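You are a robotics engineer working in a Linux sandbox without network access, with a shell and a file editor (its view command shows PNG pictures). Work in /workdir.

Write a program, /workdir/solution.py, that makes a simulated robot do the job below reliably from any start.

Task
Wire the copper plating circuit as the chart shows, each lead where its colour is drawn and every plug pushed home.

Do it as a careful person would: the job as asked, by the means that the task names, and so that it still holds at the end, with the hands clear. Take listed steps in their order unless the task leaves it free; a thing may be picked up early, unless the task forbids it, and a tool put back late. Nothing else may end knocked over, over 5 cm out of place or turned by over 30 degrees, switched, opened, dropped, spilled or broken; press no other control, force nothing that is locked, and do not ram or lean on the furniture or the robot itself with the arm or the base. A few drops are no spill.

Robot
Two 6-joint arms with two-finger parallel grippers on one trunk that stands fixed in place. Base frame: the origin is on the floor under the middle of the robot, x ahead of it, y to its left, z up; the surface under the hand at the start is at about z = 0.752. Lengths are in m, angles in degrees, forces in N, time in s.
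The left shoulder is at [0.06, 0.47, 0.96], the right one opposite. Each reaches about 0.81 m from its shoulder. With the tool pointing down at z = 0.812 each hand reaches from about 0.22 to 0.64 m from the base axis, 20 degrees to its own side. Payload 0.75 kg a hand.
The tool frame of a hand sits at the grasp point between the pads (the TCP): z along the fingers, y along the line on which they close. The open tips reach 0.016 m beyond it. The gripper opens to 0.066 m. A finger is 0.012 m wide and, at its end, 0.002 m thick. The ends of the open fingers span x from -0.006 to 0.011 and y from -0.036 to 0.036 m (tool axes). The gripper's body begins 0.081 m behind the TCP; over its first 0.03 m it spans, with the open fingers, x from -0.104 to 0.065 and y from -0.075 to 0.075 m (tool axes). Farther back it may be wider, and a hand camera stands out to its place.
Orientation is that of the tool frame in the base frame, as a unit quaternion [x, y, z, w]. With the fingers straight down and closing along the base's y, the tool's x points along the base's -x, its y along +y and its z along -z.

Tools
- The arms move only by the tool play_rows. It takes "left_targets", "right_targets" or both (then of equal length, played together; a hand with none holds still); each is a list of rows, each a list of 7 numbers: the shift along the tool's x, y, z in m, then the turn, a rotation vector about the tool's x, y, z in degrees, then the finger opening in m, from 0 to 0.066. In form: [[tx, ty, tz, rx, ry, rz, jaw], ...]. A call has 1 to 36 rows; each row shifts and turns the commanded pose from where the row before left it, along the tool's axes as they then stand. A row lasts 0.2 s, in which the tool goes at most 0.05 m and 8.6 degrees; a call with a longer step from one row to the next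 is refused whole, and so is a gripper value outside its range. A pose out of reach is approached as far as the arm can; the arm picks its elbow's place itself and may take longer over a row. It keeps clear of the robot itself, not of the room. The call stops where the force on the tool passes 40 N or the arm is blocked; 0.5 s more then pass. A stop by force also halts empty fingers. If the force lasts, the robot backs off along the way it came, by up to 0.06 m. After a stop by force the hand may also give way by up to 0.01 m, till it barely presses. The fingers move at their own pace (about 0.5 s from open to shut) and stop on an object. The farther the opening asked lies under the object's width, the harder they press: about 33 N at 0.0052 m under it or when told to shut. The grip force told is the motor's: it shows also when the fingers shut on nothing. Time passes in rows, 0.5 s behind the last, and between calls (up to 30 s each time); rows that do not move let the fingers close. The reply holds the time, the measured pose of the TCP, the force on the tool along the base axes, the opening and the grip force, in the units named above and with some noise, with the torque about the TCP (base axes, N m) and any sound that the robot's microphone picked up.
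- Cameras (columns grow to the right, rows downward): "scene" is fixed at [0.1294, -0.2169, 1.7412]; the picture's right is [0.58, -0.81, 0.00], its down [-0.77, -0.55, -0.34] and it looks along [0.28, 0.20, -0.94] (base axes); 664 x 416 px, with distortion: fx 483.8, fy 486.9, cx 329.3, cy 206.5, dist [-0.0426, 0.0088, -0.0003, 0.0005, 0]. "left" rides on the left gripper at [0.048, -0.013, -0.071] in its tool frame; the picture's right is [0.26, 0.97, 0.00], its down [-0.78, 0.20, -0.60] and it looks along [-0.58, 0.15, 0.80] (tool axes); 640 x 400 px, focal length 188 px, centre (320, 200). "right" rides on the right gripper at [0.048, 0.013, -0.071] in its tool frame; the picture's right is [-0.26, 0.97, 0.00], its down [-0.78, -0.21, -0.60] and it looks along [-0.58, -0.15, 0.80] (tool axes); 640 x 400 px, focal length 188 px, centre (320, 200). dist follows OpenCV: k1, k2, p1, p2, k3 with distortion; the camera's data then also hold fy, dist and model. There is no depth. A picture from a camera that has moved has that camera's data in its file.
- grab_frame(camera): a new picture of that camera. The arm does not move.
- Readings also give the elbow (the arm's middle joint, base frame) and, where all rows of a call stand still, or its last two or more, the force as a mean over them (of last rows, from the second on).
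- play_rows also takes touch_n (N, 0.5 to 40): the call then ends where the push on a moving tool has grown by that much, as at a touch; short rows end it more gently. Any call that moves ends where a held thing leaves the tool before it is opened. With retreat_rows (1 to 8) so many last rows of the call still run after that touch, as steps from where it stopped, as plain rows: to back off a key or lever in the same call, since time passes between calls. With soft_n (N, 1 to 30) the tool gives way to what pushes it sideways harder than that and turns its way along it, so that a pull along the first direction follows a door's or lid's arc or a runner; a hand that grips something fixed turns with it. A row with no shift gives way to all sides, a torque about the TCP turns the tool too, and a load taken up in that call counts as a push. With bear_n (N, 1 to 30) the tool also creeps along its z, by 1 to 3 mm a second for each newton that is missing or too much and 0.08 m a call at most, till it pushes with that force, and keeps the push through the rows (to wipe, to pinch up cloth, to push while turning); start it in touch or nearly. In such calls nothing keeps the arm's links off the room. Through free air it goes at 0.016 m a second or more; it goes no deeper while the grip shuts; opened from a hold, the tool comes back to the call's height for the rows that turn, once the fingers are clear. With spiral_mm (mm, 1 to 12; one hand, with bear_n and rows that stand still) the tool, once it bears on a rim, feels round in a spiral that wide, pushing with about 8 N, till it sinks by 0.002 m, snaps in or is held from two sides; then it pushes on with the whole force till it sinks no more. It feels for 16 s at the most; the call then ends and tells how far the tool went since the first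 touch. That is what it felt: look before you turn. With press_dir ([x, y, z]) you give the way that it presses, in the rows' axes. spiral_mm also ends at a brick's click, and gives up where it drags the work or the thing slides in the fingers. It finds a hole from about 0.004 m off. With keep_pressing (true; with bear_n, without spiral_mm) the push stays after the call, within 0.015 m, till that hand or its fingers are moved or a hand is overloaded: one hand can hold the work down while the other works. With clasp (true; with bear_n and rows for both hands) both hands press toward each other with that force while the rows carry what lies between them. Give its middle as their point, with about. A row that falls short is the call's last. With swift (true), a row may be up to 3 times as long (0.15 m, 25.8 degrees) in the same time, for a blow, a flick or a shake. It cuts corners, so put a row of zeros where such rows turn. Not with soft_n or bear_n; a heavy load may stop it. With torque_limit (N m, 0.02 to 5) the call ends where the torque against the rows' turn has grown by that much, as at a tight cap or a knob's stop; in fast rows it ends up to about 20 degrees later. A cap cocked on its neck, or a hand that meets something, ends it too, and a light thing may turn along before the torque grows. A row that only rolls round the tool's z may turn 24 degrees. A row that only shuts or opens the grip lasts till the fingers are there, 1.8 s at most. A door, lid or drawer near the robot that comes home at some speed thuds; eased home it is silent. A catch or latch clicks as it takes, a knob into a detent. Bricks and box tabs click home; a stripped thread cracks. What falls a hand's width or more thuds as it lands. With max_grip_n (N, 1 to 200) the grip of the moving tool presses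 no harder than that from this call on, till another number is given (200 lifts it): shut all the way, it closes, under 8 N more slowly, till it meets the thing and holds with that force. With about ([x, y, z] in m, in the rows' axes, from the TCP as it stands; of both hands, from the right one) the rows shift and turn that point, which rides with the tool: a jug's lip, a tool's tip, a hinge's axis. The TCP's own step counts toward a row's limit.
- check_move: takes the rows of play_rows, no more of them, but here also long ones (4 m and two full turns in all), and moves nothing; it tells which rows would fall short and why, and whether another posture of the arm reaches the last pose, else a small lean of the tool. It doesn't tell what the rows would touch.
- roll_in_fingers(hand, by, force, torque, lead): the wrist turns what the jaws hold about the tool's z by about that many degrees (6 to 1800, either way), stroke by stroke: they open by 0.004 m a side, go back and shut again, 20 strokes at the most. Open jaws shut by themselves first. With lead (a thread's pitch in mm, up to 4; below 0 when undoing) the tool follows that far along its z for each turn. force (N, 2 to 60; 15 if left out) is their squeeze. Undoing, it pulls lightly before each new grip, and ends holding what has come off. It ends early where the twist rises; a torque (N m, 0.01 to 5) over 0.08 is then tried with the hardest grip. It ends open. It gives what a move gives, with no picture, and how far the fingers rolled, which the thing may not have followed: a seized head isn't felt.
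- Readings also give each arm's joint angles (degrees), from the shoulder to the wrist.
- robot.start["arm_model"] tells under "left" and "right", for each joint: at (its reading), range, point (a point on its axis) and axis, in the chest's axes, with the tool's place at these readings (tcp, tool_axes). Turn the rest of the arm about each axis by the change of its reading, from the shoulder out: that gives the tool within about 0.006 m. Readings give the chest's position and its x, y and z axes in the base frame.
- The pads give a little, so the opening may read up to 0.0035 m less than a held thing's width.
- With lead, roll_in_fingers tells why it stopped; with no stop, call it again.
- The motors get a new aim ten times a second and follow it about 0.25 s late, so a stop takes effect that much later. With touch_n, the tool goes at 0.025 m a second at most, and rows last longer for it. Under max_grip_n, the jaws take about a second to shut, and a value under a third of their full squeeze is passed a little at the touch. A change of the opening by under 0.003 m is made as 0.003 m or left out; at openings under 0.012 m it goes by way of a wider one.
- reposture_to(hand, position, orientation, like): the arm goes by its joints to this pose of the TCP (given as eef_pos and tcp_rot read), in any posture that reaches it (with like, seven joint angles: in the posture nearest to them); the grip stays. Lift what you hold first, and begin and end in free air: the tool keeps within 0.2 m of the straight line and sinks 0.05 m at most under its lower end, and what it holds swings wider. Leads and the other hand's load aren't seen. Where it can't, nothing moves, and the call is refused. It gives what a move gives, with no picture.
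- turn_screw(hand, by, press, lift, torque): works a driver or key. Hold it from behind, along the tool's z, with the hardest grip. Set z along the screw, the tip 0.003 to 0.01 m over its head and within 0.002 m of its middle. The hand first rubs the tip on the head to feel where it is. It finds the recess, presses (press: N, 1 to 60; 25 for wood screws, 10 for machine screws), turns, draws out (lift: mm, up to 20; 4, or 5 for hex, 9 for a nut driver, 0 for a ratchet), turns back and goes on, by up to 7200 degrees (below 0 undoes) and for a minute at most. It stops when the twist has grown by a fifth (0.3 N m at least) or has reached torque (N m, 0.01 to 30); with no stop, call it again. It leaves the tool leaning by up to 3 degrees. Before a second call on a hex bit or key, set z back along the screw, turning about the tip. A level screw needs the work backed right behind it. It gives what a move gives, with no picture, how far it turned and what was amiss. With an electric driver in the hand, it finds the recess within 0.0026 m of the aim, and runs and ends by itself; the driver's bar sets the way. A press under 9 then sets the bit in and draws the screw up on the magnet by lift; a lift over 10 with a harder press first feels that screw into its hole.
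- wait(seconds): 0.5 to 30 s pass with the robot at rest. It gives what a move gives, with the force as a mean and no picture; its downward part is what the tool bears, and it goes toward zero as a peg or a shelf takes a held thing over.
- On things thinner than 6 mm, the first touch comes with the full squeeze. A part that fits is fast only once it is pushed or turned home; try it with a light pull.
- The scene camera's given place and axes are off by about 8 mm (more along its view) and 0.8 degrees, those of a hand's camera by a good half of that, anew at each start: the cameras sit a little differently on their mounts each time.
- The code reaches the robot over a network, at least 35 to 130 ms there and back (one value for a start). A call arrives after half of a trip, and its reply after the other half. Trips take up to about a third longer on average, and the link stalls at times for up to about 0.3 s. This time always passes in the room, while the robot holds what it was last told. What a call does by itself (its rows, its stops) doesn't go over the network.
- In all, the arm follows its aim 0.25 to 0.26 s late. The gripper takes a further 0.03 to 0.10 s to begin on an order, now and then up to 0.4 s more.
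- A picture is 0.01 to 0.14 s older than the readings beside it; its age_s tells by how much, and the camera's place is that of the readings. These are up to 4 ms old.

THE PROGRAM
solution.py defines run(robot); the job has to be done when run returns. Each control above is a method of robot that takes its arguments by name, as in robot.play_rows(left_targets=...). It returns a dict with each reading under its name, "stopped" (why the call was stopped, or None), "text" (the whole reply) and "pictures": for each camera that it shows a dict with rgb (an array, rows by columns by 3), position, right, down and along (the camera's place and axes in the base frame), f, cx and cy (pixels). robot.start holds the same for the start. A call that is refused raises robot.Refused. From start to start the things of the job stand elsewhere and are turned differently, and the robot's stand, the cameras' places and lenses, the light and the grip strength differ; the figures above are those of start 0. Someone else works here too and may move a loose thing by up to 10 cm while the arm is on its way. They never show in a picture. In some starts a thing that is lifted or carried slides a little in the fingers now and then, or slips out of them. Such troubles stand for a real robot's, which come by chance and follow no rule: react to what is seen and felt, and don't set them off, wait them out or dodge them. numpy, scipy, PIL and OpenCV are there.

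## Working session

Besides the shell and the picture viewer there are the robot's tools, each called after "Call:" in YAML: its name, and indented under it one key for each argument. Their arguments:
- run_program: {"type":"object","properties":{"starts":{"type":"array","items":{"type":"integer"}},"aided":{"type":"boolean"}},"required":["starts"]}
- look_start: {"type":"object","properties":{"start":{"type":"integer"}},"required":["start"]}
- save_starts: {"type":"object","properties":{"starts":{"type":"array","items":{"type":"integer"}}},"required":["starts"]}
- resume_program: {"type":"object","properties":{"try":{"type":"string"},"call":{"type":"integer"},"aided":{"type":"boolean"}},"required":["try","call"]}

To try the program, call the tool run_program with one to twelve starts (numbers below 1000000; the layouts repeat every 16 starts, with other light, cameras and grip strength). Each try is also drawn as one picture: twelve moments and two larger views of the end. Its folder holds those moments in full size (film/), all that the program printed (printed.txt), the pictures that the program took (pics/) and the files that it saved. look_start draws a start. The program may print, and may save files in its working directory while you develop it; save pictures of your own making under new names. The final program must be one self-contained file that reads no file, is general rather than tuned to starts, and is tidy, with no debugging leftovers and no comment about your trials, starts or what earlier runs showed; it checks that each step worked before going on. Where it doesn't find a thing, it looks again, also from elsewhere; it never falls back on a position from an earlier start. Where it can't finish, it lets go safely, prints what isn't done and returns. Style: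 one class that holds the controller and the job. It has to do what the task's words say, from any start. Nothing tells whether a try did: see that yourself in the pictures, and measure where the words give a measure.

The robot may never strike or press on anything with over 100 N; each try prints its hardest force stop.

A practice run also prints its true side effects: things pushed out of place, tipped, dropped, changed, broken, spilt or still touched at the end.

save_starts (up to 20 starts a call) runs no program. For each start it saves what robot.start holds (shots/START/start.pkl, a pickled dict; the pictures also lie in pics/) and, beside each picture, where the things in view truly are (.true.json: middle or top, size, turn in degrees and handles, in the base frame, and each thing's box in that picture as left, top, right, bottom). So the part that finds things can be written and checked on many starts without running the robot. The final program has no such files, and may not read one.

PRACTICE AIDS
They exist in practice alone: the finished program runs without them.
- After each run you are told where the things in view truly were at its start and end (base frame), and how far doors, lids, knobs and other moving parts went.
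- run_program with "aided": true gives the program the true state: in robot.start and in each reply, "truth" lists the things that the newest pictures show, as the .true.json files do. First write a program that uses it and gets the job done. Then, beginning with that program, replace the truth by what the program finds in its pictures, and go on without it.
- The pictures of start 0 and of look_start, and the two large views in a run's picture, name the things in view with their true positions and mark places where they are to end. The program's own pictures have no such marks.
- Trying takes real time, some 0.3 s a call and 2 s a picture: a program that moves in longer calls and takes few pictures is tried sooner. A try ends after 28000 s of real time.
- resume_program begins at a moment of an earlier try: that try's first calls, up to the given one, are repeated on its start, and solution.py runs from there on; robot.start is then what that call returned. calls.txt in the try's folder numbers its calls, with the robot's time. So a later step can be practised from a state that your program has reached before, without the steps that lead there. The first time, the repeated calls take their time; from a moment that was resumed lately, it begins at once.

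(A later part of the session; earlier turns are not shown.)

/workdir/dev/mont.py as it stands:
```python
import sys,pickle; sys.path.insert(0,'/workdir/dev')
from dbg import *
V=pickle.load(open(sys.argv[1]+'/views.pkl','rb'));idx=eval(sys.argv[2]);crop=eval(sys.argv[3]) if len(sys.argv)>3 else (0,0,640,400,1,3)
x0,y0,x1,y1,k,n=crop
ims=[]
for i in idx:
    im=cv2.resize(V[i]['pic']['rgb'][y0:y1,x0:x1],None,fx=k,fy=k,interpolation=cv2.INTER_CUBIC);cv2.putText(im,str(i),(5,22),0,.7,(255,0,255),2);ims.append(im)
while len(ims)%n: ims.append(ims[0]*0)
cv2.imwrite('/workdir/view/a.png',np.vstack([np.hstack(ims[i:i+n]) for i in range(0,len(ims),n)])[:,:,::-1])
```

```bash
cd /workdir; grep -v "\* press" runs/055_start202/log.txt | cut -c1-190 | sed -n 1,150p
```

```text
CHECKPOINT red 429
#430 right 5 t 604.6 at [  6.5 -52.1 159.3] lag [-0.2  1.4  0.6 -0.7 -0.   0.5] F [0.0, 0.7, -2.8] w 0.0338 0.1   
#431 look 0 right True q 0.40 n 0 s 0.2 [-0.2  0.6  0.2] [ 0.   0.  -0.1]
  * standing red [ 47.2 -54.1  61.5] yaw -43.7 pitch -89.8 q 0.59 sh 1.00 like 0.00 gap 3.5~3.0
#432 right 4 t 606.6 at [ 18.4 -54.6 113.2] lag [-0.2 -0.3  0.6 -0.6 -0.1  0. ] F [-3.2, -2.9, 1.0] w 0.0338 0.1   
#433 look 1 right True q 0.34 n 0 s 0.2 [-0.2 -0.1  0.2] [-0.  -0.  -0.1]
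  * standing red [ 47.  -53.9  61.1] yaw -89.9 pitch -89.5 q 0.66 sh 1.00 like 0.00 gap 3.1~2.8
#434 right 5 t 608.7 at [ 40.3 -55.4  83.6] lag [-0.2 -0.3  0.7 -0.7 -0.1  0.2] F [-3.0, -2.6, 2.2] w 0.0338 0.1   
#435 right 2 t 609.7 at [ 41.  -54.1  86.5] lag [-0.3  2.   0.5 -1.1 -0.   0.9] F [-0.4, -1.0, -3.0] w 0.0338 0.0   
#436 right 2 t 610.8 at [ 40.2 -53.2  87.8] lag [-0.3  2.1 -0.4 -0.9  0.3  1. ] F [3.6, 3.4, -3.8] w 0.0338 0.1   
  * aside [-0.8]
#437 right 4 t 612.4 at [ 39.8 -53.4  87.7] lag [-0.3  2.  -0.2 -1.3  0.1  1.2] F [4.5, 4.4, 0.0] w 0.0129 33.0 {'max_grip_n': 200}  
  * expected red [17.  -0.  21.7] ang 52.3 lean 0.0 q 0.00
#441 right 1 t 615.8 at [ 42.1 -53.8  98.7] lag [-0.1  2.9  0.8 -0.2  0.2  0.3] F [-3.3, -3.6, -5.4] w 0.0129 33.0   ['heard: pop']
#442 right 6 t 617.7 at [ 44.7 -52.6 142.6] lag [-0.2  1.8  0.6 -0.9 -0.1  0.9] F [1.1, 0.4, -3.9] w 0.0129 32.3   
#443 look 2 right True q 0.51 n 0 s 0.2 [-0.1  0.4  0. ] [-0.1  0.  -0.1]
  * held red [17.6 -0.3 21.5] ang 54.1 lean -0.5 q 0.51  0.51 0.45 
#444 right 4 t 620.0 at [ 44.3 -53.  212.4] lag [-0.2  1.6  1.  -1.  -0.7  0.9] F [-0.5, 0.1, -3.4] w 0.0129 33.0   
#445 right 6 t 621.9 at [ 41.  -57.2 144.6] lag [-0.3 -0.4 -0.1 -0.4  0.   0.2] F [1.4, 0.7, 1.5] w 0.0129 33.2   
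#446 look 3 right True q 0.49 n 0 s 0.0 [-0.2  0.1  0.2] [-0. -0. -0.]
  * held red [18.1 -0.3 20.7] ang 55.9 lean -0.3 q 0.54  0.54 0.48 
#447 right 4 t 624.3 at [ 40.3 -55.2 122.6] lag [-0.3 -0.4 -0.1 -0.5 -0.   0.2] F [0.6, 0.1, 1.3] w 0.0129 33.1   
#448 look 4 right True q 0.37 n 0 s 0.5 [-0.2 -0.3  0.1] [ 0.  -0.  -0.2]
  * held red [18.1 -0.1 20.3] ang 55.3 lean -0.5 q 0.51  0.51 0.41 CORD
#449 right 3 t 626.5 at [ 40.7 -55.  109.8] lag [-0.  -0.3  0.7 -0.9  0.3  0.9] F [-4.0, -3.1, 2.7] w 0.0129 32.7   
#450 look 5 right True q 0.41 n 0 s 0.3 [-0.2  0.2  0.1] [-0.1 -0.1 -0.1]
  * held red [18.3 -0.  20. ] ang 55.9 lean -0.3 q 0.53  0.53 0.43 
#451 right 3 t 628.9 at [ 41.1 -71.7 116.6] lag [ 0.1  1.7 -0.2 -0.2  0.4  0.5] F [2.5, 4.6, -3.1] w 0.0129 33.4   
  * sweep [  0.2 -17.6  15.3]
#452 right 2 t 630.0 at [ 40.7 -71.6 102.1] lag [ 0.  -0.2  0.2 -0.   0.1  0.1] F [-2.6, -2.9, 2.0] w 0.0129 33.1   
  * sweep [ -0.6 -17.9   0.7]
#453 right 1 t 630.8 at [ 42.4 -70.4 101.7] lag [-0.4 -0.6  0.4 -0.1 -0.2 -0.1] F [-4.2, -5.2, 4.6] w 0.0129 33.2   
  * sweep [  1.3 -16.6   0.4]
#454 right 3 t 632.0 at [ 43.  -56.9 102. ] lag [-0.7 -0.6  0.6 -0.9  0.1  0.3] F [-2.4, -5.6, 4.9] w 0.0129 33.1   
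  * sweep [ 2.2 -3.4  0.7]
#455 right 4 t 633.5 at [ 41.1 -26.6 101.8] lag [-0.5 -0.5  0.6 -0.8  0.3  0.4] F [-2.0, -4.9, 3.4] w 0.0129 32.5   
  * sweep [ 0.2 27.   0.5]
#456 right 3 t 634.8 at [ 39.7 -19.  120.2] lag [-0.2  2.1  0.4 -0.9  0.3  0.8] F [-0.2, -1.3, -2.9] w 0.0129 33.1   
  * sweep [-1.3 35.  18.9]
#457 right 5 t 636.4 at [ 40.8 -54.6 141.8] lag [ 0.2 -0.1 -0.3 -0.3  0.4  0.6] F [-0.4, 0.8, 1.7] w 0.0129 32.6   
#458 look 6 right True q 0.45 n 0 s 0.1 [-0.3  0.4  0.1] [-0. -0.  0.]
  * held red [18.   0.  20.8] ang 56.8 lean 0.5 q 0.46  0.46 0.46 
#459 right 4 t 638.8 at [ 39.2 -54.2 121.3] lag [-0.2 -0.3 -0.1 -0.5 -0.3  0.4] F [1.6, 0.8, 1.7] w 0.0122 32.8   
#460 look 7 right True q 0.37 n 0 s 0.2 [-0.1 -0.1  0.6] [-0.  0. -0.]
  * held red [18.1  0.  20.8] ang 57.2 lean 0.6 q 0.53  0.53 0.59 
#461 right 3 t 641.0 at [ 39.9 -54.7 110.2] lag [-0.2 -0.2  0.3 -0.4 -0.1  0.2] F [-1.6, -2.9, 2.2] w 0.0122 33.1   
#462 look 8 right True q 0.41 n 0 s 0.1 [0.1 0.  0. ] [-0.  -0.1 -0.1]
  * held red [18.1  0.1 20.6] ang 56.5 lean 0.3 q 0.56  0.56 0.58 
  * sighted False [-1.1  0.3  0.6]
#463 right 2 t 643.2 at [ 39.2 -52.9 105.8] lag [-0.  -0.1  0.3 -0.6  0.5  0.6] F [-1.0, -1.6, 1.7] w 0.0122 33.2   
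#464 right 1 t 644.1 at [ 38.9 -53.2 104.9] lag [-0.  -0.3  0.2 -0.6  0.4  0.6] F [-1.8, -1.5, 3.9] w 0.0122 33.0   
#465 right 2 t 645.1 at [ 40.7 -51.8 104.6] lag [-0.1 -0.8  0.1 -0.5  0.3  0.2] F [-2.5, -4.6, 7.6] w 0.0123 33.0   
  * peck [-1.1  0.3  0. ] [2.2 1.8 3.2] lag [-0.1 -0.8  0.1 -0.5  0.3  0.2] F [-2.5, -4.6, 7.6] 0.0123
  * pecked [3.2 0.5 0.1]
#471 look 9 right True q 0.39 n 0 s 0.5 [-0.   0.4  0.3] [ 0.1 -0.  -0.2]
  * held red [18.4  0.1 20. ] ang 56.6 lean 0.0 q 0.50  0.50 0.52 
  * sighted False [-1.4 -3.1  2.2]
#472 right 3 t 651.6 at [ 40.7 -49.5 115.5] lag [-0.3  1.6 -0.3 -0.2  0.1 -0.2] F [2.8, 3.0, -3.8] w 0.0122 32.7   
#473 right 3 t 652.9 at [ 40.3 -56.7 106.3] lag [-0.  -0.4 -0.3 -0.3  0.2  0.1] F [0.1, 1.6, 2.3] w 0.0122 32.6   
#474 right 1 t 653.7 at [ 39.4 -55.9 102.4] lag [-0.  -0.2 -0.2 -0.1  0.2 -0.2] F [-0.8, 1.2, 2.0] w 0.0122 33.2   
#475 right 1 t 654.7 at [ 39.6 -55.4 101.8] lag [-0.  -0.6 -0.1  0.4  0.2 -0.6] F [-2.8, -1.7, 5.4] w 0.0122 33.2   
  * peck [-1.3 -1.4  0. ] [-0.2 -0.3  0.3] lag [-0.  -0.6 -0.1  0.4  0.2 -0.6] F [-2.8, -1.7, 5.4] 0.0122
  * pecked [-1.  -2.1  0.4]
#481 look 10 right True q 0.40 n 0 s 0.4 [-0.   0.1  0.3] [ 0.1 -0.  -0.2]
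  * held red [18.   0.  20.4] ang 56.7 lean 0.1 q 0.44  0.44 0.44 
  * sighted False [-1.4  0.4  0.6]
#482 right 3 t 661.2 at [ 40.3 -54.  116.5] lag [-0.2  1.7 -0.  -0.7  0.1  0.4] F [1.5, 2.3, -3.7] w 0.0122 33.1   
#483 right 2 t 662.3 at [ 38.9 -53.7 104.8] lag [-0.2 -0.2  0.  -0.3 -0.1  0.2] F [-0.4, -1.3, 2.4] w 0.0122 32.9   
#484 right 1 t 663.1 at [ 38.5 -53.3 104.1] lag [-0.1  0.  -0.  -0.2  0.3  0.2] F [-1.3, -3.1, 1.3] w 0.0122 33.2   
#485 right 2 t 664.2 at [ 38.6 -53.   98.3] lag [-0.1 -0.2 -0.  -0.1  0.1 -0.3] F [-1.2, -1.3, 1.9] w 0.0122 33.2   
  * peck [-1.4  0.3  0. ] [-0.2 -0.1 -3. ] lag [-0.1 -0.2 -0.  -0.1  0.1 -0.3] F [-1.2, -1.3, 1.9] 0.0122
  * pecked [-1.7  0.4 -5.4]
#506 right 1 t 682.1 at [ 39.6 -52.7  79. ] lag [ 0.1 -2.8 -1.  -2.6  2.1  0.4] F [-3.0, -1.4, 30.4] w 0.0123 32.9   ['heard: snap']
#507 right 2 t 683.1 at [ 39.  -52.7  79.8] lag [ 0.   0.3  0.2 -0.1 -0.   0.6] F [-4.1, -1.3, 2.3] w 0.0122 32.9   
#508 right 4 t 684.8 at [ 40.7 -53.7  80.1] lag [-0.2  0.4  0.2 -0.6  0.   0.6] F [-1.8, -0.8, 0.4] w 0.0281 0.2 {'max_grip_n': 200}  
#509 right 4 t 686.2 at [ 12.4 -54.5 110.4] lag [-0.2  1.9 -0.4 -0.6  0.2  0.5] F [3.4, 3.9, -3.2] w 0.0281 0.0   
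#510 look 11 right True q 0.33 n 0 s 0.2 [-0.3 -0.3 -0.2] [ 0.  -0.  -0.1]
  * standing True red [ 47.4 -54.3  60.9] yaw 16.5 pitch -89.8 q 0.66 sh 1.00 like 0.00 gap 2.9~2.8
CHECKPOINT red 510
#511 right 5 t 688.4 at [  8.  -54.9 156.9] lag [ 0.1  1.7  0.7 -1.1  0.3  0.9] F [-0.7, 0.0, -2.7] w 0.034 0.0   
#512 look 12 right True q 0.41 n 0 s 0.1 [0.1 0.4 0.2] [ 0.  0. -0.]
  * standing red [ 47.1 -54.2  61.4] yaw 25.9 pitch -89.7 q 0.60 sh 1.00 like 0.00 gap 3.4~3.0
#513 right 4 t 690.2 at [ 17.5 -52.7 114.2] lag [ 0.1 -0.3  0.2  0.1  0.5 -0.1] F [-2.3, -2.5, 1.8] w 0.034 0.1   
#514 look 13 right True q 0.34 n 0 s 0.2 [-0.2  0.   0.3] [-0.   0.  -0.1]
  * standing red [ 47.1 -54.   61.4] yaw -43.3 pitch -89.9 q 0.61 sh 1.00 like 0.00 gap 3.4~2.9
#515 right 5 t 692.3 at [ 38.9 -55.4  82.8] lag [ 0.1 -0.2  0.7 -0.8  0.5  0.8] F [-2.4, -3.6, 2.0] w 0.034 0.0   
  * aside [1.4]
#516 right 4 t 693.9 at [ 39.3 -53.8  83.2] lag [ 0.1 -0.2  0.4 -0.6  0.3  0.3] F [-5.0, -3.5, 3.1] w 0.0122 33.2 {'max_grip_n': 200}  
  * expected red [11.8  0.  19.6] ang 52.1 lean 0.0 q 0.00
#523 right 1 t 700.1 at [ 44.3 -50.7 105.4] lag [-0.3  1.7  0.9 -1.3 -0.5  1.2] F [-0.3, 0.1, -3.8] w 0.0122 32.8   ['heard: pop']
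#524 right 5 t 701.7 at [ 45.  -49.5 133.4] lag [-0.2  1.7  0.7 -1.2 -0.2  1.3] F [0.3, 0.4, -3.4] w 0.0122 32.9   
#525 look 14 right True q 0.45 n 0 s 0.2 [0.2 0.3 0.4] [-0. -0.  0.]
  * held red [14.2 -0.1 17.8] ang 57.6 lean -0.9 q 0.56  0.56 0.59 
#526 right 4 t 704.0 at [ 45.  -47.4 203.6] lag [ 0.1  2.   0.6 -1.  -0.3  1.1] F [0.5, -0.1, -3.2] w 0.0122 32.7   
#527 right 7 t 706.0 at [ 40.2 -55.5 137.8] lag [-0.2 -0.3 -0.1 -0.7 -0.2  0.6] F [1.0, 0.3, 1.5] w 0.0122 33.3   
#528 look 15 right True q 0.46 n 0 s 0.1 [0.  0.3 0.2] [ 0.  0. -0.]
  * held red [14.5  0.1 17.2] ang 59.2 lean -0.4 q 0.54  0.54 0.48 
#529 right 4 t 708.3 at [ 40.6 -54.7 117.6] lag [-0.4 -0.4 -0.2 -0.2 -0.3  0.1] F [1.9, 1.4, 1.7] w 0.0122 33.0   
#530 look 16 right True q 0.36 n 0 s 0.1 [0.  0.1 0. ] [ 0.  -0.1 -0.1]
  * held red [14.4  0.  17.4] ang 59.5 lean -0.5 q 0.54  0.54 0.52 
#531 right 3 t 710.4 at [ 39.6 -54.  105.2] lag [-0.4 -0.3 -0.2 -0.5 -0.4  0. ] F [1.0, 0.3, 1.8] w 0.0122 32.7   
#532 look 17 right True q 0.41 n 0 s 0.1 [ 0.1 -0.   0.3] [ 0.  -0.  -0.1]
  * held red [14.5 -0.  17.3] ang 59.8 lean -0.6 q 0.54  0.54 0.53 
#533 right 3 t 712.6 at [ 40.5 -71.7 111.6] lag [ 0.1  1.8 -0.3 -0.2  0.3  0.2] F [3.1, 4.4, -3.6] w 0.0122 33.2   
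  * sweep [  0.9 -17.7  15.5]
#534 right 2 t 713.7 at [ 38.9 -72.9  97.3] lag [-0.1 -0.4  0.3  0.3  0.  -0.5] F [-3.0, -4.1, 2.0] w 0.0122 32.8   
  * sweep [ -1.2 -19.2   1. ]
#535 right 1 t 714.5 at [ 41.4 -70.1  96.6] lag [-0.3 -0.4  0.3 -0.3  0.2  0.1] F [-3.3, -4.3, 5.3] w 0.0122 33.7   
  * sweep [  2.  -16.2   0.5]
#536 right 3 t 715.7 at [ 41.9 -55.6  96.7] lag [-0.5 -0.3  0.2 -0.6  0.5 -0. ] F [-2.8, -5.8, 4.9] w 0.0122 33.2   
  * sweep [ 2.4 -2.   0.5]
#537 right 4 t 717.2 at [ 40.8 -28.1  96.7] lag [-0.6 -0.4  0.3 -0.4  0.5 -0.2] F [-2.5, -6.2, 5.7] w 0.0122 32.9   
  * sweep [ 1.2 25.4  0.6]
#538 right 3 t 718.4 at [ 37.9 -19.2 115.1] lag [-0.2  2.   0.3 -0.5  0.5  0.6] F [-0.9, -0.3, -3.9] w 0.0122 32.4   
  * sweep [-1.8 34.9 18.9]
#539 right 6 t 720.3 at [ 39.3 -51.5 136.4] lag [-0.2 -0.2  0.5 -0.6 -0.3  0.8] F [-1.2, -5.3, 1.4] w 0.0122 32.8   
#540 look 18 right True q 0.43 n 0 s 0.3 [0.5 0.4 0. ] [ 0.1 -0.   0. ]
  * held red [14.4 -0.1 17.3] ang 59.6 lean -0.6 q 0.59  0.59 0.59 
#541 right 3 t 722.4 at [ 41.8 -51.1 116.5] lag [-0.1  0.   0.  -0.   0.3 -0.2] F [-3.3, -4.4, 2.9] w 0.0122 33.1   
#542 look 19 right True q 0.34 n 0 s 0.2 [0.3 0.2 0.1] [-0.  -0.   0.1]
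  * held red [14.3 -0.1 17.5] ang 58.9 lean -0.6 q 0.58  0.58 0.53 
#543 right 3 t 724.6 at [ 40.4 -51.8 104.5] lag [-0.1 -0.2 -0.2 -0.6  0.2  0.5] F [0.0, 0.5, 1.3] w 0.0122 33.2   
#544 look 20 right True q 0.35 n 0 s 0.1 [ 0.1 -0.   0.2] [ 0.1 -0.1  0. ]
  * held red [14.3 -0.1 17.6] ang 58.6 lean -0.7 q 0.58  0.58 0.51 CORD
#545 right 4 t 727.1 at [ 39.8 -51.6 191.7] lag [-0.1  2.   0.5 -0.4 -0.3  0.6] F [0.7, 0.1, -2.9] w 0.0122 33.2   
#546 right 7 t 729.1 at [ 70.8 -56.3 140.9] lag [-0.1 -0.5  0.  -0.7  0.1  0.7] F [1.0, 0.4, 1.1] w 0.0122 32.9   
#547 look 21 right True q 0.52 n 0 s 0.1 [-0.   0.3  0. ] [-0. -0.  0.]
  * held red [14.4  0.1 17.3] ang 59.6 lean -0.1 q 0.57  0.57 0.56 
#548 right 3 t 731.4 at [ 70.6 -55.1 117.6] lag [-0.4 -0.5  0.3 -0.1 -0.5 -0.5] F [-1.9, -2.3, 3.1] w 0.0122 32.3   
#549 look 22 right True q 0.40 n 0 s 0.3 [0.  0.6 0.2] [-0.1 -0.1  0. ]
  * held red [14.4  0.1 17.2] ang 60.0 lean -0.0 q 0.58  0.58 0.58 
#550 right 4 t 733.8 at [ 39.9 -54.4 108.4] lag [-0.4  1.8 -0.2 -0.4 -0.2  0.3] F [3.2, 4.1, -3.4] w 0.0122 33.4   
#551 look 23 right True q 0.40 n 0 s 0.1 [0.2 0.1 0.1] [ 0.  -0.  -0.1]
  * held red [14.5  0.1 17.2] ang 60.1 lean -0.0 q 0.58  0.58 0.46 CORD
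#552 right 4 t 736.4 at [ 39.7 -54.1 198.2] lag [-0.2  1.7  0.8 -1.4 -0.   1.4] F [0.6, 1.0, -2.6] w 0.0122 32.9   
#553 right 7 t 738.5 at [  8.4 -40.  138.1] lag [-0.3 -0.3  0.7 -0.6 -0.3  0.4] F [-2.3, -5.7, 0.9] w 0.0122 33.6   
#554 look 24 right True q 0.39 n 0 s 0.2 [ 0.4 -0.2  0.1] [0.1 0.  0.1]
  * held red [14.2  0.  17.6] ang 59.1 lean -0.1 q 0.54  0.54 0.54 
#555 right 3 t 740.7 at [  8.  -38.2 117.5] lag [-0.3 -0.1 -0.3 -0.2  0.4  0.2] F [-0.2, -0.6, 1.9] w 0.0122 33.2   
#556 look 25 right True q 0.32 n 0 s 0.4 [ 0.2 -0.3  0.5] [0.1 0.  0.1]
  * held red [14.1 -0.  17.7] ang 58.6 lean -0.3 q 0.52  0.52 0.47 CORD
#557 right 3 t 742.9 at [ 42.3 -52.4 103.1] lag [-0.2  0.   0.4 -0.6  0.   0.9] F [-2.8, -2.6, 1.0] w 0.0122 32.6   
#558 look 26 right True q 0.35 n 0 s 0.1 [0.2 0.  0.1] [0.  0.  0.1]
  * held red [14.4  0.1 17.4] ang 59.3 lean -0.2 q 0.53  0.53 0.49 CORD
#559 right 3 t 745.3 at [ 41.9 -54.4 188.6] lag [-0.2  2.2  0.8 -0.7 -0.2  0.9] F [-0.4, 0.0, -3.8] w 0.0122 32.9   
#560 right 4 t 746.8 at [ 40.4 -51.8 137.6] lag [-0.2 -0.  -0.6  0.   0.6 -0.3] F [-0.1, 0.6, 1.1] w 0.0122 32.9   
#561 look 27 right True q 0.42 n 0 s 0.7 [ 0.7 -0.2 -0.2] [ 0.1 -0.   0.1]
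  * held red [14.3 -0.1 17.4] ang 59.9 lean -0.1 q 0.56  0.56 0.57 
#562 right 3 t 749.0 at [ 40.  -51.5 115.3] lag [-0.2 -0.2 -0.4 -0.3  0.3  0.2] F [0.8, 1.2, 1.4] w 0.0122 32.8   
#563 look 28 right True q 0.35 n 0 s 0.1 [-0.1 -0.1 -0. ] [-0.  -0.   0.1]
```

```bash
cd /workdir; python3 dev/mont.py runs/055_start202 "[0,1,2,3,4,5,6,7,8,11,14,15,16,17,18,20]" "(200,80,480,330,1.75,4)"
```

```text
(no output)
```

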